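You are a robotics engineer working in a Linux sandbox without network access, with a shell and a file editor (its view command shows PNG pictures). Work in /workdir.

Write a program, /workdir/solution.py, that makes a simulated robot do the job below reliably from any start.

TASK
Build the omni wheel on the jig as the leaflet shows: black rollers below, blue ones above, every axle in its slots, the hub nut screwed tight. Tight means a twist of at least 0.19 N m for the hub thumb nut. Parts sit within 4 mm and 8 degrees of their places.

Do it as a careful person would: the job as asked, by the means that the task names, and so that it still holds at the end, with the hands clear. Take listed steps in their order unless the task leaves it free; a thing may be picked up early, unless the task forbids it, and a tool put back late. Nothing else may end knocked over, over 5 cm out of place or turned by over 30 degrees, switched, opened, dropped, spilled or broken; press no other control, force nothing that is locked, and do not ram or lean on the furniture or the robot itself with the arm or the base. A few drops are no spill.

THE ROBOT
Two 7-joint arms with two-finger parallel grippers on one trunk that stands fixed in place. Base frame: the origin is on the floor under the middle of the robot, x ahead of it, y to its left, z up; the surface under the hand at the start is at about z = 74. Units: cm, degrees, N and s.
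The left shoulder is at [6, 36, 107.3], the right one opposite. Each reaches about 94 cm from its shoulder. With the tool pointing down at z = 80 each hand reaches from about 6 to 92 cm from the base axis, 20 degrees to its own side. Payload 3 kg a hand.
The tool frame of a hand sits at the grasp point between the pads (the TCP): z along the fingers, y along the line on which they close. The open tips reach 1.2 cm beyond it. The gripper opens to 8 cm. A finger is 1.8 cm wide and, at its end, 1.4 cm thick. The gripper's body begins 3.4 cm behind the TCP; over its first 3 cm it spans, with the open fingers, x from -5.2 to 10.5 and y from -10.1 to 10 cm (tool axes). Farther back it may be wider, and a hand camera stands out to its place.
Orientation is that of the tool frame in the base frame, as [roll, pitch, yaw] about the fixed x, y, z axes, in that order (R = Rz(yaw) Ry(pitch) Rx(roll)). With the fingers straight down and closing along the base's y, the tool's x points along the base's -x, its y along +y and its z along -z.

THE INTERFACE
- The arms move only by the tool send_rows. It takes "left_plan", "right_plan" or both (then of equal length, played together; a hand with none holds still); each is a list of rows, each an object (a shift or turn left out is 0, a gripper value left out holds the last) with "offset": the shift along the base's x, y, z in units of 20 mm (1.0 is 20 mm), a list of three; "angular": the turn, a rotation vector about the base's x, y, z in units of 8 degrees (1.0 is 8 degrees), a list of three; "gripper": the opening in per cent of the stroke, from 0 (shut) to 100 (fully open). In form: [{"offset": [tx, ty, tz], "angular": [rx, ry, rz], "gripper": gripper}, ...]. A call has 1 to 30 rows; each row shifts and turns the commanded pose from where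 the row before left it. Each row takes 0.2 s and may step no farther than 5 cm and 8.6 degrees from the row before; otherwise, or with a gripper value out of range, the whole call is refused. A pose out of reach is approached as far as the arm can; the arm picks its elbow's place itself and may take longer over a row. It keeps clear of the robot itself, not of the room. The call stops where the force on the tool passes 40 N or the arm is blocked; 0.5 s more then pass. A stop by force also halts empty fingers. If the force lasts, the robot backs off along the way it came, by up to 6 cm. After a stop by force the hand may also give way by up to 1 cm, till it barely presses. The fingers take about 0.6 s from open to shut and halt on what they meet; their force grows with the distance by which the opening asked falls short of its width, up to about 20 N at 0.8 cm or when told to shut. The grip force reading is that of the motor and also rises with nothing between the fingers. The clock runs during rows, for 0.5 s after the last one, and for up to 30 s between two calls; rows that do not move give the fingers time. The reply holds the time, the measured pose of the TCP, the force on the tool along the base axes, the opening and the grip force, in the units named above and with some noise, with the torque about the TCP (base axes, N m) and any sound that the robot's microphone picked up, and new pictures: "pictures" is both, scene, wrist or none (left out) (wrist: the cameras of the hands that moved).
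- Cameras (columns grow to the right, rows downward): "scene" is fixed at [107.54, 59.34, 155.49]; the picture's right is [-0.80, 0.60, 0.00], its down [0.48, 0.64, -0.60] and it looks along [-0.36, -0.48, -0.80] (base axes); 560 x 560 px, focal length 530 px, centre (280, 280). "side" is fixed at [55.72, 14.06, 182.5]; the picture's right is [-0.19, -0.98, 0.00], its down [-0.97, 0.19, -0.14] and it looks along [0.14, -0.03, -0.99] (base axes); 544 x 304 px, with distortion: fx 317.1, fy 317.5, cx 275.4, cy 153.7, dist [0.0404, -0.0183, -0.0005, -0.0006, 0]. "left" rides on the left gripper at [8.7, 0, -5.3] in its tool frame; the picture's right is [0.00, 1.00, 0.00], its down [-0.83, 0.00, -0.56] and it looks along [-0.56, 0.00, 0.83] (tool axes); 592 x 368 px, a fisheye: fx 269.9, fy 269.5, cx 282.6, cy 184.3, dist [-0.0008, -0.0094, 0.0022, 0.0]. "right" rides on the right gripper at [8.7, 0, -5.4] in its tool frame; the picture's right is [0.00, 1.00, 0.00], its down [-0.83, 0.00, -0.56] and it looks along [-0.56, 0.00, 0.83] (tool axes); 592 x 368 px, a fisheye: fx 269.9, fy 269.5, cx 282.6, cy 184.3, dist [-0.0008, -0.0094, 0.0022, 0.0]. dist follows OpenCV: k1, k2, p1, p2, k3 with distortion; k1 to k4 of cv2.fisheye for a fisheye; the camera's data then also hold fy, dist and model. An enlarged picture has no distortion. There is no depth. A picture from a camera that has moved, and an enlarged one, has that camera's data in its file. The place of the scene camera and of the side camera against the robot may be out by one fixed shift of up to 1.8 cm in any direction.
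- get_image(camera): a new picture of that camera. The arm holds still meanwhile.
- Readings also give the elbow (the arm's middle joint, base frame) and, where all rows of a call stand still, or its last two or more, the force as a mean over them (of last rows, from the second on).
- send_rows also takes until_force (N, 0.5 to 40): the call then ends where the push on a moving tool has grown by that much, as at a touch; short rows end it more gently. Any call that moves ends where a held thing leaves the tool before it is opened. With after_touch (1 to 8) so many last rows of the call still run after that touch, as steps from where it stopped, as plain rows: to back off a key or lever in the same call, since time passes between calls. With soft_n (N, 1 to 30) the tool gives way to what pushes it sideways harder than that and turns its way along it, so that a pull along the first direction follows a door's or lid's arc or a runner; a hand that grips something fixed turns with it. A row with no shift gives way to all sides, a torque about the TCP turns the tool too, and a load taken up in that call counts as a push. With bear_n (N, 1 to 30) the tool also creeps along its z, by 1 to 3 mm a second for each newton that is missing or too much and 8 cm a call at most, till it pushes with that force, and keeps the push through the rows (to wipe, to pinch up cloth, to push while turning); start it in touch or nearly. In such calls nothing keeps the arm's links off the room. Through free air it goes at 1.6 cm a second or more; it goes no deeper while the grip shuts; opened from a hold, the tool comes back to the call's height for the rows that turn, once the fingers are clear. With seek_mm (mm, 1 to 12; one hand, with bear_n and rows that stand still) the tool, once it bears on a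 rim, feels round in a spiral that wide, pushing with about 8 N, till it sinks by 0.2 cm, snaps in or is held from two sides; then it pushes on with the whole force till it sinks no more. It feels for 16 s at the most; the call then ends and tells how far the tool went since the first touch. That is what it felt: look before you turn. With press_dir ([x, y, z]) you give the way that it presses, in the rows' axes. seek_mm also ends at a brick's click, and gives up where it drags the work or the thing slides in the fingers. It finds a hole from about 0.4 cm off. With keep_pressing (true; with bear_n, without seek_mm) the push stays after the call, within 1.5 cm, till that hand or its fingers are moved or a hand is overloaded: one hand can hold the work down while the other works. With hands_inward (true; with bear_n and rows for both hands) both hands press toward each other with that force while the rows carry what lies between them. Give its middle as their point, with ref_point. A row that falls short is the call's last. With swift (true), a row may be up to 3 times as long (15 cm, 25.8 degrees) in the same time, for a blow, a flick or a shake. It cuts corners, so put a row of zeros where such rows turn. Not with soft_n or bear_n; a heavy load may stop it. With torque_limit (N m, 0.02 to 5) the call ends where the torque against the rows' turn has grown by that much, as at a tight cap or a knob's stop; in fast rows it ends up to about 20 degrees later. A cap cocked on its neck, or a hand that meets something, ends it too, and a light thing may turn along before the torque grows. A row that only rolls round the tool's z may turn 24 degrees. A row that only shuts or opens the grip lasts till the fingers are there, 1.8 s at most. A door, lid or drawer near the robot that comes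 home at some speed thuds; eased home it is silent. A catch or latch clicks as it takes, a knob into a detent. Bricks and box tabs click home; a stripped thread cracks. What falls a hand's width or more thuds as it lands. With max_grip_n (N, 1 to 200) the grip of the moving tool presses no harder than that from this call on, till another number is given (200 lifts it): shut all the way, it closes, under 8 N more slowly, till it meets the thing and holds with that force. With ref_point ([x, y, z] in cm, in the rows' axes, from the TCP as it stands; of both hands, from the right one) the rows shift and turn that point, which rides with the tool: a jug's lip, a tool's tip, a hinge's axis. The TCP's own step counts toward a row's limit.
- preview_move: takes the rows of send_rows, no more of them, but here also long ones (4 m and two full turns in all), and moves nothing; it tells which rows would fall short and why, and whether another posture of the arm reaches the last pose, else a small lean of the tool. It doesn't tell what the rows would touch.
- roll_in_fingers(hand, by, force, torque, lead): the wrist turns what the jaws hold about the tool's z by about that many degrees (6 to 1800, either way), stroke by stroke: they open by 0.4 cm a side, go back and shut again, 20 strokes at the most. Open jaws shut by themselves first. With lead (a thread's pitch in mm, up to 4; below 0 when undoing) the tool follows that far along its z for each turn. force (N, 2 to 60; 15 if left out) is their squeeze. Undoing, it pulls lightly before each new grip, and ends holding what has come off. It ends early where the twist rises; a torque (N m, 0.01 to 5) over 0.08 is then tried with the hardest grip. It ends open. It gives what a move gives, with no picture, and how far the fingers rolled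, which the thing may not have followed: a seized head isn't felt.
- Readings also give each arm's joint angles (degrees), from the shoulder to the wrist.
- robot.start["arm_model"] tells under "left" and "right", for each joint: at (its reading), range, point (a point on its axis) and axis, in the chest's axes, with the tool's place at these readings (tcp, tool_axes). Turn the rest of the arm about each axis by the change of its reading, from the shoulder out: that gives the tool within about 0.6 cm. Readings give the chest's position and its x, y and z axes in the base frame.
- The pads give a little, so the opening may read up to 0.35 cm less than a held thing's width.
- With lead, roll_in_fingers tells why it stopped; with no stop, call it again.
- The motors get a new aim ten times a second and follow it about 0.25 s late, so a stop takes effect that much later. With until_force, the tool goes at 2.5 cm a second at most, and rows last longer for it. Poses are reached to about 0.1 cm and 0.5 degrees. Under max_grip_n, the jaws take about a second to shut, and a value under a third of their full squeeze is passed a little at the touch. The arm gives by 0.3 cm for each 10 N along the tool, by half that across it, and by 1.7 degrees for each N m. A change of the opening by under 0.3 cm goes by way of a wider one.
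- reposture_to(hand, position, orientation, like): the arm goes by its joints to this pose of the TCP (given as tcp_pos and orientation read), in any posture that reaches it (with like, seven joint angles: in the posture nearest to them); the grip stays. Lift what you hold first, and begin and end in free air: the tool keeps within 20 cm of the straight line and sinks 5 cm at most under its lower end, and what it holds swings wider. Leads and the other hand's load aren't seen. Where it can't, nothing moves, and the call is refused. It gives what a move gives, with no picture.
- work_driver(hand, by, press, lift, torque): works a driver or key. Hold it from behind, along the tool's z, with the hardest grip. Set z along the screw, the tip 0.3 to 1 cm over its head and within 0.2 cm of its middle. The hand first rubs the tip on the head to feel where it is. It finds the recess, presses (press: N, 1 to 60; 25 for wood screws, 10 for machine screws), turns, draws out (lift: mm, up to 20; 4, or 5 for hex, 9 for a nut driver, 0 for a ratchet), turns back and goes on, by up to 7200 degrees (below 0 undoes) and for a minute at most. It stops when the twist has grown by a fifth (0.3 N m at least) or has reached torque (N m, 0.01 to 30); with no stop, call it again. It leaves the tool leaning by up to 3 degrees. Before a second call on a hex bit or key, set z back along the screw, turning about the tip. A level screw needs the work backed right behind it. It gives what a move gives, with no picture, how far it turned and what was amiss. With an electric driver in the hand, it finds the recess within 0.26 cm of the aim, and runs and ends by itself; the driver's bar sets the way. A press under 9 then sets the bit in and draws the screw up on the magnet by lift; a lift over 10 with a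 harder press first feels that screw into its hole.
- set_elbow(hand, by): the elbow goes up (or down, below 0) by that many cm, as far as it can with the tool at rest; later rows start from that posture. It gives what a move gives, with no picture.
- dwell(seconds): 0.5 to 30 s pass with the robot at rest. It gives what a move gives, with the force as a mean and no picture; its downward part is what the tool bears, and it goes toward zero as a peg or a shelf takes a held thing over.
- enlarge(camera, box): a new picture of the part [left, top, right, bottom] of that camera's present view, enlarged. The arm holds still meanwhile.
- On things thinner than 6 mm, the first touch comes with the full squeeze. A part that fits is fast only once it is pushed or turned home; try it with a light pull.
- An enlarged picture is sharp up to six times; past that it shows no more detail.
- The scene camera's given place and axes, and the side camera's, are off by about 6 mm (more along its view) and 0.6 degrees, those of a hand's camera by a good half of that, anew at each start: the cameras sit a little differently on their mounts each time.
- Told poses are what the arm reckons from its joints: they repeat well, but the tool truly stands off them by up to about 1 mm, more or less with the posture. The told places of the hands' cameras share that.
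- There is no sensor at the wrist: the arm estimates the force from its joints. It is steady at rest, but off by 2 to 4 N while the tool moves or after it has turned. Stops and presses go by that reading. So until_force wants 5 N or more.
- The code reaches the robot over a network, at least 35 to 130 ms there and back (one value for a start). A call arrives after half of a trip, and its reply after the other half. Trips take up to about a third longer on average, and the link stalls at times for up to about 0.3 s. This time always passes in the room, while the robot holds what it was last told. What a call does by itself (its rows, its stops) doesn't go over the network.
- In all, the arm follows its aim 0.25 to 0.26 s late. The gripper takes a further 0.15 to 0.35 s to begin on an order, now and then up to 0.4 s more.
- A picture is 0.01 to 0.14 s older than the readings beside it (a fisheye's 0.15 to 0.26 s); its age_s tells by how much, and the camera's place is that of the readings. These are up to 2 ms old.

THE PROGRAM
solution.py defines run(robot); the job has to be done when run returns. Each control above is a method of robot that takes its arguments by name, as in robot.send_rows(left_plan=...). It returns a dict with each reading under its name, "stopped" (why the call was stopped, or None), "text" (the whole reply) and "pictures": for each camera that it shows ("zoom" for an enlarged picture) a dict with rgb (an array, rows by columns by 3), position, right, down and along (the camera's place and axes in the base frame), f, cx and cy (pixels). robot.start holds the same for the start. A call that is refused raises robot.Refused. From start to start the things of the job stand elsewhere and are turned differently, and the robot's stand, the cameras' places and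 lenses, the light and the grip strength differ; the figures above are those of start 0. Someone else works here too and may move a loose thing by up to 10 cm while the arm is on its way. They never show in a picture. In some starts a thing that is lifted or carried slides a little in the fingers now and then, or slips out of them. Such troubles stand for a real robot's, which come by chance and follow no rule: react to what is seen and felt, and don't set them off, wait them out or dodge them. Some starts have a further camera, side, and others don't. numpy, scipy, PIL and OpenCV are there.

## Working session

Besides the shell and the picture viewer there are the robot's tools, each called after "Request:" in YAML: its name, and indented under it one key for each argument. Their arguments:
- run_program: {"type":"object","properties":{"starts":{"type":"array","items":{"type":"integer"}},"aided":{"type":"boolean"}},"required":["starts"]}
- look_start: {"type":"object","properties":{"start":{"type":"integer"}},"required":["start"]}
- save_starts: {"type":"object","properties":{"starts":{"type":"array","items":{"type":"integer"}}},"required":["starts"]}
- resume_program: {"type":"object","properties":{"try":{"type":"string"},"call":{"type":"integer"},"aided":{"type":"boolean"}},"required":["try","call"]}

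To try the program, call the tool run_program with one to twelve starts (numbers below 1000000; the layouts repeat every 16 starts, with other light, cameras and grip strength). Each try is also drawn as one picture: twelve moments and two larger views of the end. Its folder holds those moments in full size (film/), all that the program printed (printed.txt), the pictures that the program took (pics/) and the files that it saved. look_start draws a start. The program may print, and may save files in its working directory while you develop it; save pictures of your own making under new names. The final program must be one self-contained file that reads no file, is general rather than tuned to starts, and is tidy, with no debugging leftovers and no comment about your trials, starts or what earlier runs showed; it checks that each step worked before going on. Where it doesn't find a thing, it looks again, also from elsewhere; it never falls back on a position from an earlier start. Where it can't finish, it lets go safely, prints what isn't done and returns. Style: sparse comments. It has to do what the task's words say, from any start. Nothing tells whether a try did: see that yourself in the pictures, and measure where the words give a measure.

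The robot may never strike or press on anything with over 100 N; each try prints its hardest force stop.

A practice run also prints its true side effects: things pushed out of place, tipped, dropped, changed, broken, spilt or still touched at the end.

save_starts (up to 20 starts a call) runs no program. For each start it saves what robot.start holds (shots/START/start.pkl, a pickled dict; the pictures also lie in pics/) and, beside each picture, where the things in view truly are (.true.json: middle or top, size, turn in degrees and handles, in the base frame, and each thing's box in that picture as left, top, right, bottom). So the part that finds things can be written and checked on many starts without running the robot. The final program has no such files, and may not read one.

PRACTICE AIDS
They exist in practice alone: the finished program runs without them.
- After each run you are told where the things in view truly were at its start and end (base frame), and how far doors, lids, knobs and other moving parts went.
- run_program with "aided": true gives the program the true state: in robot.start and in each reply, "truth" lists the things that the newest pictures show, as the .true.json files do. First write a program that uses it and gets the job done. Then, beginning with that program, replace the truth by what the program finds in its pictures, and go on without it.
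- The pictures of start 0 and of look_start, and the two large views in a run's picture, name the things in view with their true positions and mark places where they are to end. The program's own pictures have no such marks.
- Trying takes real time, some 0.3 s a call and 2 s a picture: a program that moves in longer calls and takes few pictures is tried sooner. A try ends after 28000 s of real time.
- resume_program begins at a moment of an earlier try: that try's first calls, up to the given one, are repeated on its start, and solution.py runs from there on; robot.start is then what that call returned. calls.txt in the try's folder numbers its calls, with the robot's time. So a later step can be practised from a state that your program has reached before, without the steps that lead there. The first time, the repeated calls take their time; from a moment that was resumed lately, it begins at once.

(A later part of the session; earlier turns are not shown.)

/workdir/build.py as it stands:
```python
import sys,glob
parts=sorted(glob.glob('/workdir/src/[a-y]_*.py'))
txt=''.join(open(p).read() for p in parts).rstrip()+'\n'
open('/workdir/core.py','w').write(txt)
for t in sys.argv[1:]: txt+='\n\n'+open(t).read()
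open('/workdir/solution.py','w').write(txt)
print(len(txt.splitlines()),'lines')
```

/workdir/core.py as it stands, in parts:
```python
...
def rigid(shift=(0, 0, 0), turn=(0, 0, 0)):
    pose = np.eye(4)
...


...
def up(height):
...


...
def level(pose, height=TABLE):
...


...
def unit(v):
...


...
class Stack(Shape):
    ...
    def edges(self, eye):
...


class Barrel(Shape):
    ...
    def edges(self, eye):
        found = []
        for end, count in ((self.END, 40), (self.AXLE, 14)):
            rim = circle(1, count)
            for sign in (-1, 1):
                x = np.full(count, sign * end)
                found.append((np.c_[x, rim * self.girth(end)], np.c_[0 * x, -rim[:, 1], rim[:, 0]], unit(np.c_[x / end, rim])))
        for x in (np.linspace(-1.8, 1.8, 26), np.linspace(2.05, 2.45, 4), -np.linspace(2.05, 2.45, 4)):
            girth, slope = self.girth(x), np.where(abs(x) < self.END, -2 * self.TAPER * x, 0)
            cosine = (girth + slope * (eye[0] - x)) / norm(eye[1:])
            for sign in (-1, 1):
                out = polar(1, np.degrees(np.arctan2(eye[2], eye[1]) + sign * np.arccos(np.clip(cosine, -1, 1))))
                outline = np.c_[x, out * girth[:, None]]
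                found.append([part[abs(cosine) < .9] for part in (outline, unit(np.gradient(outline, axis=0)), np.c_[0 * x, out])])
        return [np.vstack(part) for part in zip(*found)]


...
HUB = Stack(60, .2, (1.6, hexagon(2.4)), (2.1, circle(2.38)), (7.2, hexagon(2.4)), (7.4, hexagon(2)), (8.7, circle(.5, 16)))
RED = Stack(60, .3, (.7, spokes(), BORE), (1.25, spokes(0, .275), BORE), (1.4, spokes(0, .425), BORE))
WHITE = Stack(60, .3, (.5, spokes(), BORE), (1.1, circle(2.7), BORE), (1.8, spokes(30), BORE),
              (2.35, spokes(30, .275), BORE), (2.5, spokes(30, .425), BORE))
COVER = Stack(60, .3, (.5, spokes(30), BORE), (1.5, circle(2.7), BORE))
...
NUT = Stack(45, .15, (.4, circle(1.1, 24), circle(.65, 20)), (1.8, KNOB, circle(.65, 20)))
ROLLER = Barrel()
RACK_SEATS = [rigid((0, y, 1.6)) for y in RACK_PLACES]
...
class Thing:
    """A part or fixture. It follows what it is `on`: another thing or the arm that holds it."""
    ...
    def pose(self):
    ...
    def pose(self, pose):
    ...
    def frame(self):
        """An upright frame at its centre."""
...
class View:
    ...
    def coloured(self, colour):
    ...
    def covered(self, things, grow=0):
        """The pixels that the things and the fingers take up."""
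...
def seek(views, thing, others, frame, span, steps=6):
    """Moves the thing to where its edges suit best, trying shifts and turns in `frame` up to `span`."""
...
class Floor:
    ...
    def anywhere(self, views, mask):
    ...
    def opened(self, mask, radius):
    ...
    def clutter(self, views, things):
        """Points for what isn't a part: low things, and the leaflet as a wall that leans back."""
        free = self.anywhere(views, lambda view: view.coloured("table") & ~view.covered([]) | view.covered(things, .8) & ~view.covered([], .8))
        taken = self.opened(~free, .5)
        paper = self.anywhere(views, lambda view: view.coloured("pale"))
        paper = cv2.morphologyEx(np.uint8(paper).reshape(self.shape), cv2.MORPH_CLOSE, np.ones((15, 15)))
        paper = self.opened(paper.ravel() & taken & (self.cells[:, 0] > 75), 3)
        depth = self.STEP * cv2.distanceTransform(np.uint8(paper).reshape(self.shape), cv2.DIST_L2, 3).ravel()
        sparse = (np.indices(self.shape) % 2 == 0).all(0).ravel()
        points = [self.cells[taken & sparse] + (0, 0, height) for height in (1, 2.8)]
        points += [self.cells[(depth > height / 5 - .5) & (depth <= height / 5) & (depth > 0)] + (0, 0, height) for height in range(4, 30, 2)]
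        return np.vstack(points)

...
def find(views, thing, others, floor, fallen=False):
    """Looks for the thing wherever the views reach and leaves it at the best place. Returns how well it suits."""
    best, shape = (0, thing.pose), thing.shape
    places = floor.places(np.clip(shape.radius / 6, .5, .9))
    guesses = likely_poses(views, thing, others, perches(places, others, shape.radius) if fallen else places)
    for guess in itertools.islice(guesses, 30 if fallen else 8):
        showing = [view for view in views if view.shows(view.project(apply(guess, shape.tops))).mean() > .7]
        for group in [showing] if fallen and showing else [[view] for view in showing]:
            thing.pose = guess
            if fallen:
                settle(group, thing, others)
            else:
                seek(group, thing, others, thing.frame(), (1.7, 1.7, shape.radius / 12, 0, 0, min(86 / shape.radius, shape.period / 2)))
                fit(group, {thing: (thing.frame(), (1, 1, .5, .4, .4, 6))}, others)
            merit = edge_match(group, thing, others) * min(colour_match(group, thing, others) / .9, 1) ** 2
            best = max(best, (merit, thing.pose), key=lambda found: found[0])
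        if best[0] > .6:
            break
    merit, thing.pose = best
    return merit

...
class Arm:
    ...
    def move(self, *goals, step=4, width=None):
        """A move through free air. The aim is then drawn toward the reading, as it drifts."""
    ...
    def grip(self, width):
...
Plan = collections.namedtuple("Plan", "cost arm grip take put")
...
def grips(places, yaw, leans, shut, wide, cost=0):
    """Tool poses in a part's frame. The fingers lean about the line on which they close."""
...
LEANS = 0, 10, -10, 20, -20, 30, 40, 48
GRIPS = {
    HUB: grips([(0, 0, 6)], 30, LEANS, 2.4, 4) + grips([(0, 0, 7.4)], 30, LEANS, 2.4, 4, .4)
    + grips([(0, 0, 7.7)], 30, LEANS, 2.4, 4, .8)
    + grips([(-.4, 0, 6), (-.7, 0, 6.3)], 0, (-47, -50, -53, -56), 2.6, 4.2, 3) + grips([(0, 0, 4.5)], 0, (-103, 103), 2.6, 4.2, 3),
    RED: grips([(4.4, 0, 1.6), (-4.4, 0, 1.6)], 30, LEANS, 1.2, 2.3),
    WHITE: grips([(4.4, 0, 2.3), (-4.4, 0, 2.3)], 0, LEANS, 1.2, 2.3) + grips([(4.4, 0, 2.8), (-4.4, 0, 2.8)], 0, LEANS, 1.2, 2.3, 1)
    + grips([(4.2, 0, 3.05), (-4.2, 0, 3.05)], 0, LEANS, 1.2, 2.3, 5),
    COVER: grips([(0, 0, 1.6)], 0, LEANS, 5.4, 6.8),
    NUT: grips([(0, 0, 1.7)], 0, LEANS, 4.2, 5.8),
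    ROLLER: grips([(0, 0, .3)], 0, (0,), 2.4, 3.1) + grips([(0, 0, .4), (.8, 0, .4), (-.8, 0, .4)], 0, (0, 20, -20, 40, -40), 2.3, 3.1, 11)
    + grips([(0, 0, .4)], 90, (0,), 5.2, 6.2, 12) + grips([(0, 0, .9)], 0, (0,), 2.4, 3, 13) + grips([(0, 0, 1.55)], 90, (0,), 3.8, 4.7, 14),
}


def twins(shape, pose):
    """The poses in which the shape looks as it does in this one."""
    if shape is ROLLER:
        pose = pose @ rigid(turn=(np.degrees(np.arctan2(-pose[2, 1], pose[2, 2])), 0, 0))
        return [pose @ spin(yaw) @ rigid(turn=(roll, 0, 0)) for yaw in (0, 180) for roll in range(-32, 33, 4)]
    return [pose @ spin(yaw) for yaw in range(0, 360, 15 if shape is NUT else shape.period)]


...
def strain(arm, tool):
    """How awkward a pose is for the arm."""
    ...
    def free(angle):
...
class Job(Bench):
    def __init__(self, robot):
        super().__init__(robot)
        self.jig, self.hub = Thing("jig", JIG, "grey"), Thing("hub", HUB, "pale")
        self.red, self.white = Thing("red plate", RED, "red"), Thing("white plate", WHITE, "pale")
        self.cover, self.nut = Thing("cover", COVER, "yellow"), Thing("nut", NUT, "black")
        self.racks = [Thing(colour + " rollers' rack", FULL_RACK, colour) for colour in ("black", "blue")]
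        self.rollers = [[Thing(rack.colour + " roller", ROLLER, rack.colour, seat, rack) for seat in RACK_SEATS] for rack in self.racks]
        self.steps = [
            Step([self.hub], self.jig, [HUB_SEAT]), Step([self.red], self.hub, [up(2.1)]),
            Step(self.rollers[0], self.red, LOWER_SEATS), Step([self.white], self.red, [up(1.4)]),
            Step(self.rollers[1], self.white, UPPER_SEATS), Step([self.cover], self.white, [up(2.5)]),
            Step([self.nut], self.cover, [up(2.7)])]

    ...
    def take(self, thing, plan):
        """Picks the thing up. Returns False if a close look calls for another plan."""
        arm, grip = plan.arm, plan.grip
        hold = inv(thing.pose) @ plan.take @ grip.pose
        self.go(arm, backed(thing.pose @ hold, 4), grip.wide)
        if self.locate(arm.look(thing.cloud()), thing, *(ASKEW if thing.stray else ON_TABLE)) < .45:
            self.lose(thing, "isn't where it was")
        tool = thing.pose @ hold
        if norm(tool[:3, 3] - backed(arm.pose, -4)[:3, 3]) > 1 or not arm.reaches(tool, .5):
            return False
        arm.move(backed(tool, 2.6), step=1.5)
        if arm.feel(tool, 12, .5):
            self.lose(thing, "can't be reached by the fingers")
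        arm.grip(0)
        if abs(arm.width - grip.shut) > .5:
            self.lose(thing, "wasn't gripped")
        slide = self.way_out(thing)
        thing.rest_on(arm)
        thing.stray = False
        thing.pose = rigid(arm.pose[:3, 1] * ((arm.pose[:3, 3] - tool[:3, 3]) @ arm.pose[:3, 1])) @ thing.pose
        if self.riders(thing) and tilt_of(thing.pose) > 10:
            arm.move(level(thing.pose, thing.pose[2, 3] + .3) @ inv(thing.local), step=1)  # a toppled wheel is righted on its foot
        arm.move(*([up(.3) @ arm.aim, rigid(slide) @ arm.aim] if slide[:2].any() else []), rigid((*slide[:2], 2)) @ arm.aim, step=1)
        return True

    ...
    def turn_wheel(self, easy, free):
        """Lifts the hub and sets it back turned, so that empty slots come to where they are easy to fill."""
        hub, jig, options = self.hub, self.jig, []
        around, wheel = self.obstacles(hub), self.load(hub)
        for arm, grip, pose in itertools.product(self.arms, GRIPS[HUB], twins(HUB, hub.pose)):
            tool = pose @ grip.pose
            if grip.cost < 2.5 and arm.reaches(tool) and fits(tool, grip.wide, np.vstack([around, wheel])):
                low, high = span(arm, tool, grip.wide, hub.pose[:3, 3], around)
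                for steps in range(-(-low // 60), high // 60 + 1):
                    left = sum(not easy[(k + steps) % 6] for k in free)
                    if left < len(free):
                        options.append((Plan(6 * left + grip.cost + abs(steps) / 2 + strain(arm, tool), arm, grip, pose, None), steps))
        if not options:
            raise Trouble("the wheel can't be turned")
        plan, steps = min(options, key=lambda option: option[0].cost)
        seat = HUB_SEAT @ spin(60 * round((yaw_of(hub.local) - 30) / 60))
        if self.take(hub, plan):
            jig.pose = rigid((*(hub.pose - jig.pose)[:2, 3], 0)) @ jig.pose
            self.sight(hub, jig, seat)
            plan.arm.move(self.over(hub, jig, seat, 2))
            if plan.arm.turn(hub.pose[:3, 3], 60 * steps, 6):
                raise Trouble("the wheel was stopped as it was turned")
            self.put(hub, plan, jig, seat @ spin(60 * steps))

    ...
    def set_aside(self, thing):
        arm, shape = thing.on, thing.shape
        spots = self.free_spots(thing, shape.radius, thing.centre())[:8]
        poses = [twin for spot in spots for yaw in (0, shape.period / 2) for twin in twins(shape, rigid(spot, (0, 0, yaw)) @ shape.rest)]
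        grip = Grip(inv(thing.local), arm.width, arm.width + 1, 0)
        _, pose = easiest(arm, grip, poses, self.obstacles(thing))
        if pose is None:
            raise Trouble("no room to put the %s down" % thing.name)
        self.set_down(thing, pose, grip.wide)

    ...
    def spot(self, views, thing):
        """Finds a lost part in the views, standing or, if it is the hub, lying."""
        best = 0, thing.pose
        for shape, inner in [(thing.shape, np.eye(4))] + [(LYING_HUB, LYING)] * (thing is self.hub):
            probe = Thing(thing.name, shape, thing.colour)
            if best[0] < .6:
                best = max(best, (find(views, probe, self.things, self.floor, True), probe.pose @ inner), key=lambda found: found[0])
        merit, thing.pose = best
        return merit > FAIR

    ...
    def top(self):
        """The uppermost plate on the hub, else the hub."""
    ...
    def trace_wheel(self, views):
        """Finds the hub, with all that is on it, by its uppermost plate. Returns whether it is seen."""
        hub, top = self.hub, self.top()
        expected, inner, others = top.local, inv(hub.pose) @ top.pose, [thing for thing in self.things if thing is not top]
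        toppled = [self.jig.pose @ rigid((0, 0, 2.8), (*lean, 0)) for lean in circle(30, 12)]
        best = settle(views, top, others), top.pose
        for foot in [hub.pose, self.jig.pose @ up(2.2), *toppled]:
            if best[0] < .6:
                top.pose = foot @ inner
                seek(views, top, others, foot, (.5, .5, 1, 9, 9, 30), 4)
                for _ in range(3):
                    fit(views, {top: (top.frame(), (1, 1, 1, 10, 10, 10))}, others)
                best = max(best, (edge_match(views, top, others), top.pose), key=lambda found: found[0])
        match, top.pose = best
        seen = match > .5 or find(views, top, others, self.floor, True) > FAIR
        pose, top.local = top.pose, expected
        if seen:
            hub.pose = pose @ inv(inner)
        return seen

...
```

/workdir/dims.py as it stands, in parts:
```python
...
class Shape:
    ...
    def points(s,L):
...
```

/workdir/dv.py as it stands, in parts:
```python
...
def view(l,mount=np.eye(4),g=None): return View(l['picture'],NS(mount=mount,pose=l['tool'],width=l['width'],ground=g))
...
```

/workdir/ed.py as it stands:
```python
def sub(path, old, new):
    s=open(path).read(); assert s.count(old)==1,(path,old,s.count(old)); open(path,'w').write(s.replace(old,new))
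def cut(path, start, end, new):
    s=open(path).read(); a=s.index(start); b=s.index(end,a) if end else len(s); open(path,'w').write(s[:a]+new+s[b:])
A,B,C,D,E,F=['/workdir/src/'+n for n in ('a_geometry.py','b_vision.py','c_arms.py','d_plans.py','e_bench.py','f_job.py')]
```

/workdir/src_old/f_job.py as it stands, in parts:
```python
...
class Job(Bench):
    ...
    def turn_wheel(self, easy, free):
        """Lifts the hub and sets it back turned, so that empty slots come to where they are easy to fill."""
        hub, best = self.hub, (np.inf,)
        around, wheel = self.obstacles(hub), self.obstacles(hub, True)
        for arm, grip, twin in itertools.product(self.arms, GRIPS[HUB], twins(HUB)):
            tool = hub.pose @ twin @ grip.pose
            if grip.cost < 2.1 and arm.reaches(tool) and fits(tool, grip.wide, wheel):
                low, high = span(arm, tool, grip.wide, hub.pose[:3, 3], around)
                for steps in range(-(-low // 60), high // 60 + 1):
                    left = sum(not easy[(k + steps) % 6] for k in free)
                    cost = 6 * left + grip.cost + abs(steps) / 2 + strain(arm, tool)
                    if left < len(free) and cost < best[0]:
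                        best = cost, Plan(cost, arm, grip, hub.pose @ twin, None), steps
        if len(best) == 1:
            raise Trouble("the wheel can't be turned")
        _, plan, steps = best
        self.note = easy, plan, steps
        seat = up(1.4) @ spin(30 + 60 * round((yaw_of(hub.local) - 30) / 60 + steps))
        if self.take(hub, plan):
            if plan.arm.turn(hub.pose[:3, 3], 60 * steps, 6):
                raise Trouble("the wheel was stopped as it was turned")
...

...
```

```bash
cd /workdir && cp core.py /tmp/core_before.py && python3 - <<'EOF'
from ed import *
sub(A,'''                found.append([part[abs(cosine) < .9] for part in (outline, unit(np.gradient(outline, axis=0)), np.c_[0 * x, out])])
''','''                along = unit(np.gradient(outline, axis=0))
                found.append([part[abs(cosine) < .9] for part in (outline, along, np.c_[0 * x, out])])
''')
sub(B,'''        free = self.anywhere(views, lambda view: view.coloured("table") & ~view.covered([]) | view.covered(things, .8) & ~view.covered([], .8))
        taken = self.opened(~free, .5)
''','''        def free(view):
            return view.coloured("table") & ~view.covered([]) | view.covered(things, .8) & ~view.covered([], .8)

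        taken = self.opened(~self.anywhere(views, free), .5)
''')
sub(B,'''        points += [self.cells[(depth > height / 5 - .5) & (depth <= height / 5) & (depth > 0)] + (0, 0, height) for height in range(4, 30, 2)]
''','''        for height in range(4, 30, 2):
            points.append(self.cells[(depth > height / 5 - .5) & (depth <= height / 5)] + (0, 0, height))
''')
sub(B,'''                seek(group, thing, others, thing.frame(), (1.7, 1.7, shape.radius / 12, 0, 0, min(86 / shape.radius, shape.period / 2)))
''','''                turn = min(86 / shape.radius, shape.period / 2)
                seek(group, thing, others, thing.frame(), (1.7, 1.7, shape.radius / 12, 0, 0, turn))
''')
cut(D,'GRIPS = {','\n\ndef twins','''GRIPS = {
    HUB: (grips([(0, 0, 6)], 30, LEANS, 2.4, 4)
          + grips([(0, 0, 7.4)], 30, LEANS, 2.4, 4, .4)
          + grips([(0, 0, 7.7)], 30, LEANS, 2.4, 4, .8)
          + grips([(-.4, 0, 6), (-.7, 0, 6.3)], 0, (-47, -50, -53, -56), 2.6, 4.2, 3)
          + grips([(0, 0, 4.5)], 0, (-103, 103), 2.6, 4.2, 3)),
    RED: grips([(4.4, 0, 1.6), (-4.4, 0, 1.6)], 30, LEANS, 1.2, 2.3),
    WHITE: (grips([(4.4, 0, 2.3), (-4.4, 0, 2.3)], 0, LEANS, 1.2, 2.3)
            + grips([(4.4, 0, 2.8), (-4.4, 0, 2.8)], 0, LEANS, 1.2, 2.3, 1)
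            + grips([(4.2, 0, 3.05), (-4.2, 0, 3.05)], 0, LEANS, 1.2, 2.3, 5)),
    COVER: grips([(0, 0, 1.6)], 0, LEANS, 5.4, 6.8),
    NUT: grips([(0, 0, 1.7)], 0, LEANS, 4.2, 5.8),
    ROLLER: (grips([(0, 0, .3)], 0, (0,), 2.4, 3.1)
             + grips([(0, 0, .4), (.8, 0, .4), (-.8, 0, .4)], 0, (0, 20, -20, 40, -40), 2.3, 3.1, 11)
             + grips([(0, 0, .4)], 90, (0,), 5.2, 6.2, 12)
             + grips([(0, 0, .9)], 0, (0,), 2.4, 3, 13)
             + grips([(0, 0, 1.55)], 90, (0,), 3.8, 4.7, 14)),
}
''')
sub(F,'''        self.rollers = [[Thing(rack.colour + " roller", ROLLER, rack.colour, seat, rack) for seat in RACK_SEATS] for rack in self.racks]
''','''        self.rollers = [[Thing(rack.colour + " roller", ROLLER, rack.colour, seat, rack) for seat in RACK_SEATS]
                        for rack in self.racks]
''')
sub(F,'''            arm.move(level(thing.pose, thing.pose[2, 3] + .3) @ inv(thing.local), step=1)  # a toppled wheel is righted on its foot
        arm.move(*([up(.3) @ arm.aim, rigid(slide) @ arm.aim] if slide[:2].any() else []), rigid((*slide[:2], 2)) @ arm.aim, step=1)
''','''            # A toppled wheel is righted on its foot first.
            arm.move(level(thing.pose, thing.pose[2, 3] + .3) @ inv(thing.local), step=1)
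        sideways = [up(.3) @ arm.aim, rigid(slide) @ arm.aim] if slide[:2].any() else []
        arm.move(*sideways, rigid((*slide[:2], 2)) @ arm.aim, step=1)
''')
sub(F,'''                        options.append((Plan(6 * left + grip.cost + abs(steps) / 2 + strain(arm, tool), arm, grip, pose, None), steps))
''','''                        cost = 6 * left + grip.cost + abs(steps) / 2 + strain(arm, tool)
                        options.append((Plan(cost, arm, grip, pose, None), steps))
''')
sub(F,'''        poses = [twin for spot in spots for yaw in (0, shape.period / 2) for twin in twins(shape, rigid(spot, (0, 0, yaw)) @ shape.rest)]
''','''        poses = [twin for spot in spots for yaw in (0, shape.period / 2)
                 for twin in twins(shape, rigid(spot, (0, 0, yaw)) @ shape.rest)]
''')
sub(F,'''                best = max(best, (find(views, probe, self.things, self.floor, True), probe.pose @ inner), key=lambda found: found[0])
''','''                merit = find(views, probe, self.things, self.floor, True)
                best = max(best, (merit, probe.pose @ inner), key=lambda found: found[0])
''')
sub(F,'''        expected, inner, others = top.local, inv(hub.pose) @ top.pose, [thing for thing in self.things if thing is not top]
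''','''        expected, inner = top.local, inv(hub.pose) @ top.pose
        others = [thing for thing in self.things if thing is not top]
''')
EOF
python3 build.py; awk 'length>130' solution.py; export OMP_NUM_THREADS=1; python3 - <<'EOF'
import sys; sys.path.insert(0,'/tmp')
import core, core_before as b, numpy as np
for n in 'HUB RED WHITE COVER NUT ROLLER'.split():
    g,h=core.GRIPS[getattr(core,n)],b.GRIPS[getattr(b,n)]
    assert len(g)==len(h) and all(np.allclose(x.pose,y.pose) and x[1:]==y[1:] for x,y in zip(g,h))
e=np.array([3,4,15.]); assert all(np.allclose(x,y) for x,y in zip(core.ROLLER.edges(e),b.ROLLER.edges(e)))
print('same')
EOF
cmp core.py solution.py && md5sum solution.py
```

```text
1582 lines
same
a6cdd6c4567d00942147b0744ebf1310  solution.py
```

Request:
run_program:
  starts: [410000,410001,410002,410003,410004,410005,410006,410007,410008,410009,410010,410011]

```text
start 410000: the program ran to its end; ended at 1000 s after 470 calls; force stops 0; side effects: none; picture: runs/026_start410000/film.png
truly, at the start (base frame, cm): wheel hub middle [77.6, 1.6, 78.3], turned 95.0 degrees; red spoke plate middle [85.3, 21.8, 74.7], turned 163.0 degrees; white spoke plate middle [85.6, -11.9, 75.2], turned -94.0 degrees; yellow cover plate middle [79.0, 40.6, 74.7], turned -91.0 degrees; black roller middle [62.0, 36.5, 75.6], turned -90.0 degrees; black roller middle [62.0, 31.9, 75.6], turned -90.0 degrees; black roller middle [62.0, 27.3, 75.6], turned -90.0 degrees; black roller middle [62.0, 22.7, 75.6], turned -90.0 degrees; black roller middle [62.0, 18.1, 75.6], turned -90.0 degrees; black roller middle [62.0, 13.5, 75.6], turned -90.0 degrees; blue roller middle [62.0, 4.5, 75.6], turned -90.0 degrees; blue roller middle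 [62.0, -0.1, 75.6], turned -90.0 degrees; blue roller middle [62.0, -4.7, 75.6], turned -90.0 degrees; blue roller middle [62.0, -9.3, 75.6], turned -90.0 degrees; blue roller middle [62.0, -13.9, 75.6], turned -90.0 degrees; blue roller middle [62.0, -18.5, 75.6], turned -90.0 degrees
truly, at the end (base frame, cm): wheel hub middle [78.0, 9.0, 79.7], turned -152.0 degrees; red spoke plate middle [78.0, 9.0, 78.3], turned -31.0 degrees; white spoke plate middle [78.0, 9.0, 80.2], turned 149.0 degrees; yellow cover plate middle [78.0, 9.0, 82.2], turned -150.0 degrees; black roller middle [83.4, 5.7, 78.5], turned -31.0 degrees; black roller middle [78.0, 2.6, 78.5], turned -91.0 degrees; black roller middle [72.4, 5.8, 78.5], turned 29.0 degrees; black roller middle [78.0, 15.4, 78.5], turned 89.0 degrees; black roller middle [72.5, 12.2, 78.5], turned 149.0 degrees; black roller middle [83.5, 12.2, 78.5], turned 29.0 degrees; blue roller middle [81.2, 14.5, 81.0], turned 59.0 degrees; blue roller middle [81.1, 3.4, 81.0], turned 119.0 degrees; blue roller middle [74.9, 14.6, 81.0], turned 119.0 degrees; blue roller middle [84.3, 9.0, 81.0], turned -1.0 degrees; blue roller middle [71.7, 9.0, 81.0], turned 179.0 degrees; blue roller middle [74.8, 3.5, 81.0], turned -121.0 degrees
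Setback: the nut is out of reach
The wheel is built and its nut is tight.

start 410001: the program ran to its end; ended at 967 s after 471 calls; force stops 0; side effects: none; picture: runs/026_start410001/film.png
truly, at the start (base frame, cm): wheel hub middle [83.5, -23.2, 78.3], turned 8.0 degrees; red spoke plate middle [77.4, 23.0, 74.7], turned 53.0 degrees; white spoke plate middle [80.8, -6.5, 75.2], turned -122.0 degrees; yellow cover plate middle [74.0, 42.5, 74.7], turned -90.0 degrees; black roller middle [62.0, 36.5, 75.6], turned -90.0 degrees; black roller middle [62.0, 31.9, 75.6], turned -90.0 degrees; black roller middle [62.0, 27.3, 75.6], turned -90.0 degrees; black roller middle [62.0, 22.7, 75.6], turned -90.0 degrees; black roller middle [62.0, 18.1, 75.6], turned -90.0 degrees; black roller middle [62.0, 13.5, 75.6], turned -90.0 degrees; blue roller middle [62.0, 4.5, 75.6], turned -90.0 degrees; blue roller middle [62.0, -0.1, 75.6], turned -90.0 degrees; blue roller middle [62.0, -4.7, 75.6], turned -90.0 degrees; blue roller middle [62.0, -9.3, 75.6], turned -90.0 degrees; blue roller middle [62.0, -13.9, 75.6], turned -90.0 degrees; blue roller middle [62.0, -18.5, 75.6], turned -90.0 degrees
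truly, at the end (base frame, cm): wheel hub middle [78.0, 9.0, 79.7], turned 147.0 degrees; red spoke plate middle [78.0, 9.0, 78.3], turned 149.0 degrees; white spoke plate middle [78.0, 9.0, 80.2], turned 89.0 degrees; yellow cover plate middle [78.0, 9.0, 82.2], turned -150.0 degrees; black roller middle [83.5, 5.7, 78.5], turned -31.0 degrees; black roller middle [77.9, 2.6, 78.5], turned -91.0 degrees; black roller middle [72.4, 5.9, 78.5], turned 29.0 degrees; black roller middle [78.1, 15.4, 78.5], turned 89.0 degrees; black roller middle [72.5, 12.3, 78.5], turned 149.0 degrees; black roller middle [83.6, 12.1, 78.5], turned 29.0 degrees; blue roller middle [81.3, 14.5, 81.0], turned 59.0 degrees; blue roller middle [81.1, 3.4, 81.0], turned 119.0 degrees; blue roller middle [74.9, 14.5, 81.0], turned 119.0 degrees; blue roller middle [84.4, 8.9, 81.0], turned -1.0 degrees; blue roller middle [71.6, 9.0, 81.0], turned 179.0 degrees; blue roller middle [74.7, 3.5, 81.0], turned -121.0 degrees
The wheel is built and its nut is tight.

start 410002: the program ran to its end; ended at 1255 s after 674 calls; force stops 0; side effects: none; picture: runs/026_start410002/film.png
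truly, at the start (base frame, cm): wheel hub middle [85.5, -30.8, 78.3], turned -113.0 degrees; red spoke plate middle [82.6, 24.3, 74.7], turned 91.0 degrees; white spoke plate middle [84.9, -8.4, 75.2], turned -8.0 degrees; yellow cover plate middle [85.6, 43.1, 74.7], turned -94.0 degrees; black roller middle [67.0, 36.5, 75.6], turned -90.0 degrees; black roller middle [67.0, 31.9, 75.6], turned -90.0 degrees; black roller middle [67.0, 27.3, 75.6], turned -90.0 degrees; black roller middle [67.0, 22.7, 75.6], turned -90.0 degrees; black roller middle [67.0, 18.1, 75.6], turned -90.0 degrees; black roller middle [67.0, 13.5, 75.6], turned -90.0 degrees; blue roller middle [67.0, 4.5, 75.6], turned -90.0 degrees; blue roller middle [67.0, -0.1, 75.6], turned -90.0 degrees; blue roller middle [67.0, -4.7, 75.6], turned -90.0 degrees; blue roller middle [67.0, -9.3, 75.6], turned -90.0 degrees; blue roller middle [67.0, -13.9, 75.6], turned -90.0 degrees; blue roller middle [67.0, -18.5, 75.6], turned -90.0 degrees
truly, at the end (base frame, cm): wheel hub middle [83.0, 9.0, 79.7], turned 28.0 degrees; red spoke plate middle [83.0, 8.9, 78.3], turned 29.0 degrees; white spoke plate middle [83.0, 9.0, 80.2], turned 149.0 degrees; yellow cover plate middle [83.0, 9.0, 82.2], turned -90.0 degrees; black roller middle [77.5, 5.8, 78.5], turned -151.0 degrees; black roller middle [77.5, 12.2, 78.5], turned 149.0 degrees; black roller middle [83.2, 15.3, 78.5], turned -91.0 degrees; black roller middle [82.9, 2.6, 78.5], turned -92.0 degrees; black roller middle [88.5, 5.7, 78.5], turned -32.0 degrees; black roller middle [88.6, 12.0, 78.5], turned 28.0 degrees; blue roller middle [89.3, 9.0, 81.0], turned -1.0 degrees; blue roller middle [86.2, 3.5, 81.0], turned -61.0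 degrees; blue roller middle [79.7, 3.5, 81.0], turned 60.0 degrees; blue roller middle [76.7, 9.0, 81.0], turned -1.0 degrees; blue roller middle [79.9, 14.5, 81.0], turned -61.0 degrees; blue roller middle [86.2, 14.4, 81.0], turned -120.0 degrees
The wheel is built and its nut is tight.

start 410003: the program ran to its end; ended at 977 s after 530 calls; force stops 0; side effects: none; picture: runs/026_start410003/film.png
truly, at the start (base frame, cm): wheel hub middle [94.0, -42.3, 78.3], turned 25.0 degrees; red spoke plate middle [78.8, 8.1, 74.7], turned -34.0 degrees; white spoke plate middle [80.1, -23.5, 75.2], turned 54.0 degrees; yellow cover plate middle [75.6, 27.4, 74.7], turned -90.0 degrees; black roller middle [62.0, 21.5, 75.6], turned -90.0 degrees; black roller middle [62.0, 16.9, 75.6], turned -90.0 degrees; black roller middle [62.0, 12.3, 75.6], turned -90.0 degrees; black roller middle [62.0, 7.7, 75.6], turned -90.0 degrees; black roller middle [62.0, 3.1, 75.6], turned -90.0 degrees; black roller middle [62.0, -1.5, 75.6], turned -90.0 degrees; blue roller middle [62.0, -10.5, 75.6], turned -90.0 degrees; blue roller middle [62.0, -15.1, 75.6], turned -90.0 degrees; blue roller middle [62.0, -19.7, 75.6], turned -90.0 degrees; blue roller middle [62.0, -24.3, 75.6], turned -90.0 degrees; blue roller middle [62.0, -28.9, 75.6], turned -90.0 degrees; blue roller middle [62.0, -33.5, 75.6], turned -90.0 degrees
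truly, at the end (base frame, cm): wheel hub middle [78.0, -6.0, 79.7], turned 28.0 degrees; red spoke plate middle [78.0, -6.0, 78.3], turned 30.0 degrees; white spoke plate middle [78.0, -6.0, 80.2], turned -30.0 degrees; yellow cover plate middle [78.0, -6.0, 82.2], turned -90.0 degrees; black roller middle [83.6, -9.2, 78.5], turned -31.0 degrees; black roller middle [72.5, -9.1, 78.5], turned 30.0 degrees; black roller middle [78.0, 0.3, 78.5], turned 90.0 degrees; black roller middle [72.4, -2.9, 78.5], turned 150.0 degrees; black roller middle [83.5, -2.9, 78.5], turned 30.0 degrees; black roller middle [78.0, -12.4, 78.5], turned 90.0 degrees; blue roller middle [81.1, -11.6, 81.0], turned -60.0 degrees; blue roller middle [74.7, -11.5, 81.0], turned 60.0 degrees; blue roller middle [71.7, -6.0, 81.0], turned 180.0 degrees; blue roller middle [74.9, -0.5, 81.0], turned -60.0 degrees; blue roller middle [84.4, -6.0, 81.0], turned 180.0 degrees; blue roller middle [81.3, -0.6, 81.0], turned -120.0 degrees
The wheel is built and its nut is tight.

start 410004: the program ran to its end; ended at 976 s after 489 calls; force stops 0; side effects: none; picture: runs/026_start410004/film.png
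truly, at the start (base frame, cm): wheel hub middle [83.7, -26.5, 78.3], turned 151.0 degrees; red spoke plate middle [83.4, 19.0, 74.7], turned 158.0 degrees; white spoke plate middle [82.3, -9.7, 75.2], turned 38.0 degrees; yellow cover plate middle [79.6, 38.9, 74.7], turned 168.0 degrees; black roller middle [62.0, 31.5, 75.6], turned -90.0 degrees; black roller middle [62.0, 26.9, 75.6], turned -90.0 degrees; black roller middle [62.0, 22.3, 75.6], turned -90.0 degrees; black roller middle [62.0, 17.7, 75.6], turned -90.0 degrees; black roller middle [62.0, 13.1, 75.6], turned -90.0 degrees; black roller middle [62.0, 8.5, 75.6], turned -90.0 degrees; blue roller middle [62.0, -0.5, 75.6], turned -90.0 degrees; blue roller middle [62.0, -5.1, 75.6], turned -90.0 degrees; blue roller middle [62.0, -9.7, 75.6], turned -90.0 degrees; blue roller middle [62.0, -14.3, 75.6], turned -90.0 degrees; blue roller middle [62.0, -18.9, 75.6], turned -90.0 degrees; blue roller middle [62.0, -23.5, 75.6], turned -90.0 degrees
truly, at the end (base frame, cm): wheel hub middle [78.0, 4.0, 79.7], turned -91.0 degrees; red spoke plate middle [78.0, 4.0, 78.3], turned -31.0 degrees; white spoke plate middle [78.0, 4.0, 80.2], turned -91.0 degrees; yellow cover plate middle [78.0, 4.0, 82.2], turned 150.0 degrees; black roller middle [83.5, 0.8, 78.5], turned -31.0 degrees; black roller middle [72.4, 0.9, 78.5], turned 29.0 degrees; black roller middle [78.0, 10.4, 78.5], turned 89.0 degrees; black roller middle [72.4, 7.2, 78.5], turned 149.0 degrees; black roller middle [83.5, 7.2, 78.5], turned 29.0 degrees; black roller middle [77.9, -2.4, 78.5], turned 89.0 degrees; blue roller middle [74.8, 9.5, 81.0], turned 119.0 degrees; blue roller middle [84.3, 4.0, 81.0], turned -1.0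 degrees; blue roller middle [81.1, -1.5, 81.0], turned 119.0 degrees; blue roller middle [74.8, -1.6, 81.0], turned -121.0 degrees; blue roller middle [71.6, 4.0, 81.0], turned -1.0 degrees; blue roller middle [81.2, 9.5, 81.0], turned -121.0 degrees
The wheel is built and its nut is tight.

start 410005: the program ran to its end; ended at 994 s after 513 calls; force stops 0; side effects: none; picture: runs/026_start410005/film.png
truly, at the start (base frame, cm): wheel hub middle [71.9, -28.1, 78.3], turned -47.0 degrees; red spoke plate middle [74.6, 18.1, 74.7], turned 174.0 degrees; white spoke plate middle [75.6, -11.3, 75.2], turned 11.0 degrees; yellow cover plate middle [78.2, 36.6, 74.7], turned 100.0 degrees; black roller middle [62.0, 31.5, 75.6], turned -90.0 degrees; black roller middle [62.0, 26.9, 75.6], turned -90.0 degrees; black roller middle [62.0, 22.3, 75.6], turned -90.0 degrees; black roller middle [62.0, 17.7, 75.6], turned -90.0 degrees; black roller middle [62.0, 13.1, 75.6], turned -90.0 degrees; black roller middle [62.0, 8.5, 75.6], turned -90.0 degrees; blue roller middle [62.0, -0.5, 75.6], turned -90.0 degrees; blue roller middle [62.0, -5.1, 75.6], turned -90.0 degrees; blue roller middle [62.0, -9.7, 75.6], turned -90.0 degrees; blue roller middle [62.0, -14.3, 75.6], turned -90.0 degrees; blue roller middle [62.0, -18.9, 75.6], turned -90.0 degrees; blue roller middle [62.0, -23.5, 75.6], turned -90.0 degrees
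truly, at the end (base frame, cm): wheel hub middle [78.0, 4.0, 79.7], turned 30.0 degrees; red spoke plate middle [78.0, 4.0, 78.3], turned 148.0 degrees; white spoke plate middle [78.0, 4.0, 80.2], turned 149.0 degrees; yellow cover plate middle [78.0, 4.0, 82.2], turned 30.0 degrees; black roller middle [77.8, -2.4, 78.5], turned -92.0 degrees; black roller middle [72.6, 7.4, 78.5], turned -31.0 degrees; black roller middle [83.7, 7.0, 78.5], turned 28.0 degrees; black roller middle [78.2, 10.4, 78.5], turned 88.0 degrees; black roller middle [83.5, 0.6, 78.5], turned -32.0 degrees; black roller middle [72.4, 1.0, 78.5], turned 29.0 degrees; blue roller middle [81.3, 9.5, 81.0], turned 58.0 degrees; blue roller middle [81.2, -1.6, 81.0], turned -61.0 degrees; blue roller middle [74.8, -1.5, 81.0], turned -122.0 degrees; blue roller middle [74.9, 9.5, 81.0], turned 119.0 degrees; blue roller middle [71.7, 4.1, 81.0], turned -1.0 degrees; blue roller middle [84.4, 3.9, 81.0], turned 179.0 degrees
The wheel is built and its nut is tight.

start 410006: the program ran to its end; ended at 998 s after 485 calls; force stops 0; side effects: none; picture: runs/026_start410006/film.png
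truly, at the start (base frame, cm): wheel hub middle [87.5, -39.6, 78.3], turned -51.0 degrees; red spoke plate middle [79.1, 14.1, 74.7], turned -18.0 degrees; white spoke plate middle [77.3, -18.1, 75.2], turned -35.0 degrees; yellow cover plate middle [74.0, 32.5, 74.7], turned -90.0 degrees; black roller middle [62.0, 26.5, 75.6], turned -90.0 degrees; black roller middle [62.0, 21.9, 75.6], turned -90.0 degrees; black roller middle [62.0, 17.3, 75.6], turned -90.0 degrees; black roller middle [62.0, 12.7, 75.6], turned -90.0 degrees; black roller middle [62.0, 8.1, 75.6], turned -90.0 degrees; black roller middle [62.0, 3.5, 75.6], turned -90.0 degrees; blue roller middle [62.0, -5.5, 75.6], turned -90.0 degrees; blue roller middle [62.0, -10.1, 75.6], turned -90.0 degrees; blue roller middle [62.0, -14.7, 75.6], turned -90.0 degrees; blue roller middle [62.0, -19.3, 75.6], turned -90.0 degrees; blue roller middle [62.0, -23.9, 75.6], turned -90.0 degrees; blue roller middle [62.0, -28.5, 75.6], turned -90.0 degrees
truly, at the end (base frame, cm): wheel hub middle [78.0, -1.0, 79.7], turned 88.0 degrees; red spoke plate middle [78.0, -1.0, 78.3], turned -31.0 degrees; white spoke plate middle [78.0, -1.0, 80.2], turned 149.0 degrees; yellow cover plate middle [78.0, -1.0, 82.2], turned -90.0 degrees; black roller middle [78.0, -7.4, 78.5], turned -91.0 degrees; black roller middle [72.5, 2.3, 78.5], turned -31.0 degrees; black roller middle [83.6, 2.1, 78.5], turned 29.0 degrees; black roller middle [78.0, 5.3, 78.5], turned 89.0 degrees; black roller middle [83.5, -4.2, 78.5], turned -31.0 degrees; black roller middle [72.4, -4.1, 78.5], turned 29.0 degrees; blue roller middle [81.1, -6.6, 81.0], turned -61.0 degrees; blue roller middle [74.7, -6.5, 81.0], turned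 59.0 degrees; blue roller middle [71.6, -0.9, 81.0], turned 0.0 degrees; blue roller middle [74.9, 4.5, 81.0], turned -61.0 degrees; blue roller middle [81.3, 4.4, 81.0], turned -121.0 degrees; blue roller middle [84.4, -1.1, 81.0], turned 179.0 degrees
The wheel is built and its nut is tight.

start 410007: the program ran to its end; ended at 934 s after 464 calls; force stops 0; side effects: none; picture: runs/026_start410007/film.png
truly, at the start (base frame, cm): wheel hub middle [66.4, -25.9, 78.3], turned -10.0 degrees; red spoke plate middle [78.2, 31.5, 74.7], turned 37.0 degrees; white spoke plate middle [81.0, -2.3, 75.2], turned 58.0 degrees; yellow cover plate middle [74.4, 53.1, 74.7], turned -178.0 degrees; black roller middle [62.0, 41.5, 75.6], turned -90.0 degrees; black roller middle [62.0, 36.9, 75.6], turned -90.0 degrees; black roller middle [62.0, 32.3, 75.6], turned -90.0 degrees; black roller middle [62.0, 27.7, 75.6], turned -90.0 degrees; black roller middle [62.0, 23.1, 75.6], turned -90.0 degrees; black roller middle [62.0, 18.5, 75.6], turned -90.0 degrees; blue roller middle [62.0, 9.5, 75.6], turned -90.0 degrees; blue roller middle [62.0, 4.9, 75.6], turned -90.0 degrees; blue roller middle [62.0, 0.3, 75.6], turned -90.0 degrees; blue roller middle [62.0, -4.3, 75.6], turned -90.0 degrees; blue roller middle [62.0, -8.9, 75.6], turned -90.0 degrees; blue roller middle [62.0, -13.5, 75.6], turned -90.0 degrees
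truly, at the end (base frame, cm): wheel hub middle [78.0, 14.0, 79.7], turned 89.0 degrees; red spoke plate middle [78.0, 14.0, 78.3], turned 28.0 degrees; white spoke plate middle [78.0, 14.0, 80.2], turned -92.0 degrees; yellow cover plate middle [78.0, 13.9, 82.2], turned 149.0 degrees; black roller middle [77.8, 7.6, 78.5], turned -92.0 degrees; black roller middle [72.7, 17.4, 78.5], turned -32.0 degrees; black roller middle [72.3, 10.9, 78.5], turned -152.0 degrees; black roller middle [78.1, 20.4, 78.5], turned 88.0 degrees; black roller middle [83.4, 10.5, 78.5], turned 148.0 degrees; black roller middle [83.6, 17.0, 78.5], turned 28.0 degrees; blue roller middle [81.1, 8.3, 81.0], turned 118.0 degrees; blue roller middle [81.3, 19.4, 81.0], turned 58.0 degrees; blue roller middle [75.0, 19.5, 81.0], turned 118.0 degrees; blue roller middle [84.4, 13.8, 81.0], turned 179.0 degrees; blue roller middle [71.6, 14.1, 81.0], turned 178.0 degrees; blue roller middle [74.7, 8.5, 81.0], turned -122.0 degrees
The wheel is built and its nut is tight.

start 410008: the program ran to its end; ended at 917 s after 458 calls; force stops 0; side effects: none; picture: runs/026_start410008/film.png
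truly, at the start (base frame, cm): wheel hub middle [95.7, -37.1, 78.3], turned -147.0 degrees; red spoke plate middle [76.4, 11.2, 74.7], turned -65.0 degrees; white spoke plate middle [76.6, -26.0, 75.2], turned 77.0 degrees; yellow cover plate middle [73.0, 32.7, 74.7], turned 93.0 degrees; black roller middle [62.0, 21.6, 75.6], turned -90.0 degrees; black roller middle [62.0, 17.0, 75.6], turned -90.0 degrees; black roller middle [62.0, 12.4, 75.6], turned -90.0 degrees; black roller middle [62.0, 7.8, 75.6], turned -90.0 degrees; black roller middle [62.0, 3.2, 75.6], turned -90.0 degrees; black roller middle [62.0, -1.4, 75.6], turned -90.0 degrees; blue roller middle [62.0, -10.4, 75.6], turned -90.0 degrees; blue roller middle [62.0, -15.0, 75.6], turned -90.0 degrees; blue roller middle [62.0, -19.6, 75.6], turned -90.0 degrees; blue roller middle [62.0, -24.2, 75.6], turned -90.0 degrees; blue roller middle [62.0, -28.8, 75.6], turned -90.0 degrees; blue roller middle [62.0, -33.4, 75.6], turned -90.0 degrees
truly, at the end (base frame, cm): wheel hub middle [78.0, -6.0, 79.7], turned -153.0 degrees; red spoke plate middle [78.0, -6.0, 78.3], turned -31.0 degrees; white spoke plate middle [78.0, -6.0, 80.2], turned -31.0 degrees; yellow cover plate middle [78.0, -6.0, 82.2], turned 30.0 degrees; black roller middle [83.5, -9.2, 78.5], turned -31.0 degrees; black roller middle [72.4, -9.1, 78.5], turned 29.0 degrees; black roller middle [78.1, 0.4, 78.5], turned 89.0 degrees; black roller middle [72.5, -2.8, 78.5], turned 149.0 degrees; black roller middle [83.6, -2.8, 78.5], turned 29.0 degrees; black roller middle [77.8, -12.3, 78.5], turned 89.0 degrees; blue roller middle [81.1, -11.5, 81.0], turned -61.0 degrees; blue roller middle [74.7, -11.4, 81.0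], turned 59.0 degrees; blue roller middle [71.6, -6.0, 81.0], turned 179.0 degrees; blue roller middle [74.9, -0.4, 81.0], turned -60.0 degrees; blue roller middle [84.4, -6.1, 81.0], turned 179.0 degrees; blue roller middle [81.3, -0.5, 81.0], turned -120.0 degrees
The wheel is built and its nut is tight.

start 410009: the program ran to its end; ended at 947 s after 471 calls; force stops 0; side effects: none; picture: runs/026_start410009/film.png
truly, at the start (base frame, cm): wheel hub middle [69.4, -18.0, 78.3], turned -3.0 degrees; red spoke plate middle [77.8, 18.4, 74.7], turned 32.0 degrees; white spoke plate middle [83.2, -18.2, 75.2], turned -164.0 degrees; yellow cover plate middle [74.8, 38.0, 74.7], turned -90.0 degrees; black roller middle [62.0, 31.5, 75.6], turned -90.0 degrees; black roller middle [62.0, 26.9, 75.6], turned -90.0 degrees; black roller middle [62.0, 22.3, 75.6], turned -90.0 degrees; black roller middle [62.0, 17.7, 75.6], turned -90.0 degrees; black roller middle [62.0, 13.1, 75.6], turned -90.0 degrees; black roller middle [62.0, 8.5, 75.6], turned -90.0 degrees; blue roller middle [62.0, -0.5, 75.6], turned -90.0 degrees; blue roller middle [62.0, -5.1, 75.6], turned -90.0 degrees; blue roller middle [62.0, -9.7, 75.6], turned -90.0 degrees; blue roller middle [62.0, -14.3, 75.6], turned -90.0 degrees; blue roller middle [62.0, -18.9, 75.6], turned -90.0 degrees; blue roller middle [62.0, -23.5, 75.6], turned -90.0 degrees
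truly, at the end (base frame, cm): wheel hub middle [78.0, 4.0, 79.7], turned 87.0 degrees; red spoke plate middle [78.0, 4.0, 78.3], turned 88.0 degrees; white spoke plate middle [78.0, 4.0, 80.2], turned 29.0 degrees; yellow cover plate middle [78.0, 4.0, 82.2], turned -151.0 degrees; black roller middle [83.5, 0.6, 78.5], turned -32.0 degrees; black roller middle [72.4, 1.0, 78.5], turned 29.0 degrees; black roller middle [78.1, 10.4, 78.5], turned 88.0 degrees; black roller middle [72.6, 7.2, 78.5], turned 148.0 degrees; black roller middle [83.6, 6.9, 78.5], turned 29.0 degrees; black roller middle [77.7, -2.5, 78.5], turned 88.0 degrees; blue roller middle [84.4, 3.9, 81.0], turned -2.0 degrees; blue roller middle [81.0, -1.6, 81.0], turned 119.0 degrees; blue roller middle [74.7, -1.5, 81.0], turned 59.0 degrees; blue roller middle [71.7, 4.1, 81.0], turned -1.0 degrees; blue roller middle [75.0, 9.5, 81.0], turned -61.0 degrees; blue roller middle [81.3, 9.4, 81.0], turned -121.0 degrees
The wheel is built and its nut is tight.

start 410010: the program ran to its end; ended at 949 s after 481 calls; force stops 0; side effects: none; picture: runs/026_start410010/film.png
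truly, at the start (base frame, cm): wheel hub middle [76.3, -28.5, 78.3], turned -102.0 degrees; red spoke plate middle [75.6, 18.9, 74.7], turned -88.0 degrees; white spoke plate middle [82.3, -13.3, 75.2], turned 73.0 degrees; yellow cover plate middle [83.3, 38.2, 74.7], turned 89.0 degrees; black roller middle [62.0, 31.5, 75.6], turned -90.0 degrees; black roller middle [62.0, 26.9, 75.6], turned -90.0 degrees; black roller middle [62.0, 22.3, 75.6], turned -90.0 degrees; black roller middle [62.0, 17.7, 75.6], turned -90.0 degrees; black roller middle [62.0, 13.1, 75.6], turned -90.0 degrees; black roller middle [62.0, 8.5, 75.6], turned -90.0 degrees; blue roller middle [62.0, -0.5, 75.6], turned -90.0 degrees; blue roller middle [62.0, -5.1, 75.6], turned -90.0 degrees; blue roller middle [62.0, -9.7, 75.6], turned -90.0 degrees; blue roller middle [62.0, -14.3, 75.6], turned -90.0 degrees; blue roller middle [62.0, -18.9, 75.6], turned -90.0 degrees; blue roller middle [62.0, -23.5, 75.6], turned -90.0 degrees
truly, at the end (base frame, cm): wheel hub middle [78.0, 4.0, 79.7], turned -90.0 degrees; red spoke plate middle [78.0, 4.0, 78.3], turned -151.0 degrees; white spoke plate middle [78.0, 4.0, 80.2], turned 149.0 degrees; yellow cover plate middle [78.0, 4.0, 82.2], turned 31.0 degrees; black roller middle [72.4, 0.9, 78.5], turned -152.0 degrees; black roller middle [78.2, 10.3, 78.5], turned -91.0 degrees; black roller middle [83.5, 0.7, 78.5], turned -31.0 degrees; black roller middle [83.5, 7.0, 78.5], turned 29.0 degrees; black roller middle [77.9, -2.4, 78.5], turned -91.0 degrees; black roller middle [72.5, 7.4, 78.5], turned -31.0 degrees; blue roller middle [84.4, 4.0, 81.0], turned -1.0 degrees; blue roller middle [74.8, -1.5, 81.0], turned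 -121.0 degrees; blue roller middle [71.6, 4.0, 81.0], turned 0.0 degrees; blue roller middle [74.8, 9.5, 81.0], turned 119.0 degrees; blue roller middle [81.2, 9.5, 81.0], turned -120.0 degrees; blue roller middle [81.1, -1.6, 81.0], turned 120.0 degrees
The wheel is built and its nut is tight.

start 410011: the program ran to its end; ended at 868 s after 469 calls; force stops 0; side effects: none; picture: runs/026_start410011/film.png
truly, at the start (base frame, cm): wheel hub middle [90.7, -21.0, 78.3], turned -35.0 degrees; red spoke plate middle [76.3, 30.7, 74.7], turned -74.0 degrees; white spoke plate middle [77.2, -6.0, 75.2], turned -79.0 degrees; yellow cover plate middle [76.8, 50.0, 74.7], turned 96.0 degrees; black roller middle [62.0, 41.6, 75.6], turned -90.0 degrees; black roller middle [62.0, 37.0, 75.6], turned -90.0 degrees; black roller middle [62.0, 32.4, 75.6], turned -90.0 degrees; black roller middle [62.0, 27.8, 75.6], turned -90.0 degrees; black roller middle [62.0, 23.2, 75.6], turned -90.0 degrees; black roller middle [62.0, 18.6, 75.6], turned -90.0 degrees; blue roller middle [62.0, 9.6, 75.6], turned -90.0 degrees; blue roller middle [62.0, 5.0, 75.6], turned -90.0 degrees; blue roller middle [62.0, 0.4, 75.6], turned -90.0 degrees; blue roller middle [62.0, -4.2, 75.6], turned -90.0 degrees; blue roller middle [62.0, -8.8, 75.6], turned -90.0 degrees; blue roller middle [62.0, -13.4, 75.6], turned -90.0 degrees
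truly, at the end (base frame, cm): wheel hub middle [78.0, 14.0, 79.7], turned 89.0 degrees; red spoke plate middle [78.0, 14.0, 78.3], turned -32.0 degrees; white spoke plate middle [78.0, 14.0, 80.2], turned -151.0 degrees; yellow cover plate middle [78.0, 14.0, 82.2], turned 30.0 degrees; black roller middle [83.5, 10.6, 78.5], turned -32.0 degrees; black roller middle [72.3, 11.0, 78.5], turned 28.0 degrees; black roller middle [77.8, 7.5, 78.5], turned -92.0 degrees; black roller middle [72.5, 17.3, 78.5], turned 147.0 degrees; black roller middle [83.7, 17.0, 78.5], turned -151.0 degrees; black roller middle [78.3, 20.4, 78.5], turned 88.0 degrees; blue roller middle [84.4, 13.8, 81.0], turned 179.0 degrees; blue roller middle [74.9, 19.6, 81.0], turned 118.0 degrees; blue roller middle [71.6, 14.1, 81.0], turned 179.0 degrees; blue roller middle [81.3, 19.4, 81.0], turned -121.0 degrees; blue roller middle [74.7, 8.5, 81.0], turned 59.0 degrees; blue roller middle [81.1, 8.4, 81.0], turned 119.0 degrees
The wheel is built and its nut is tight.
```

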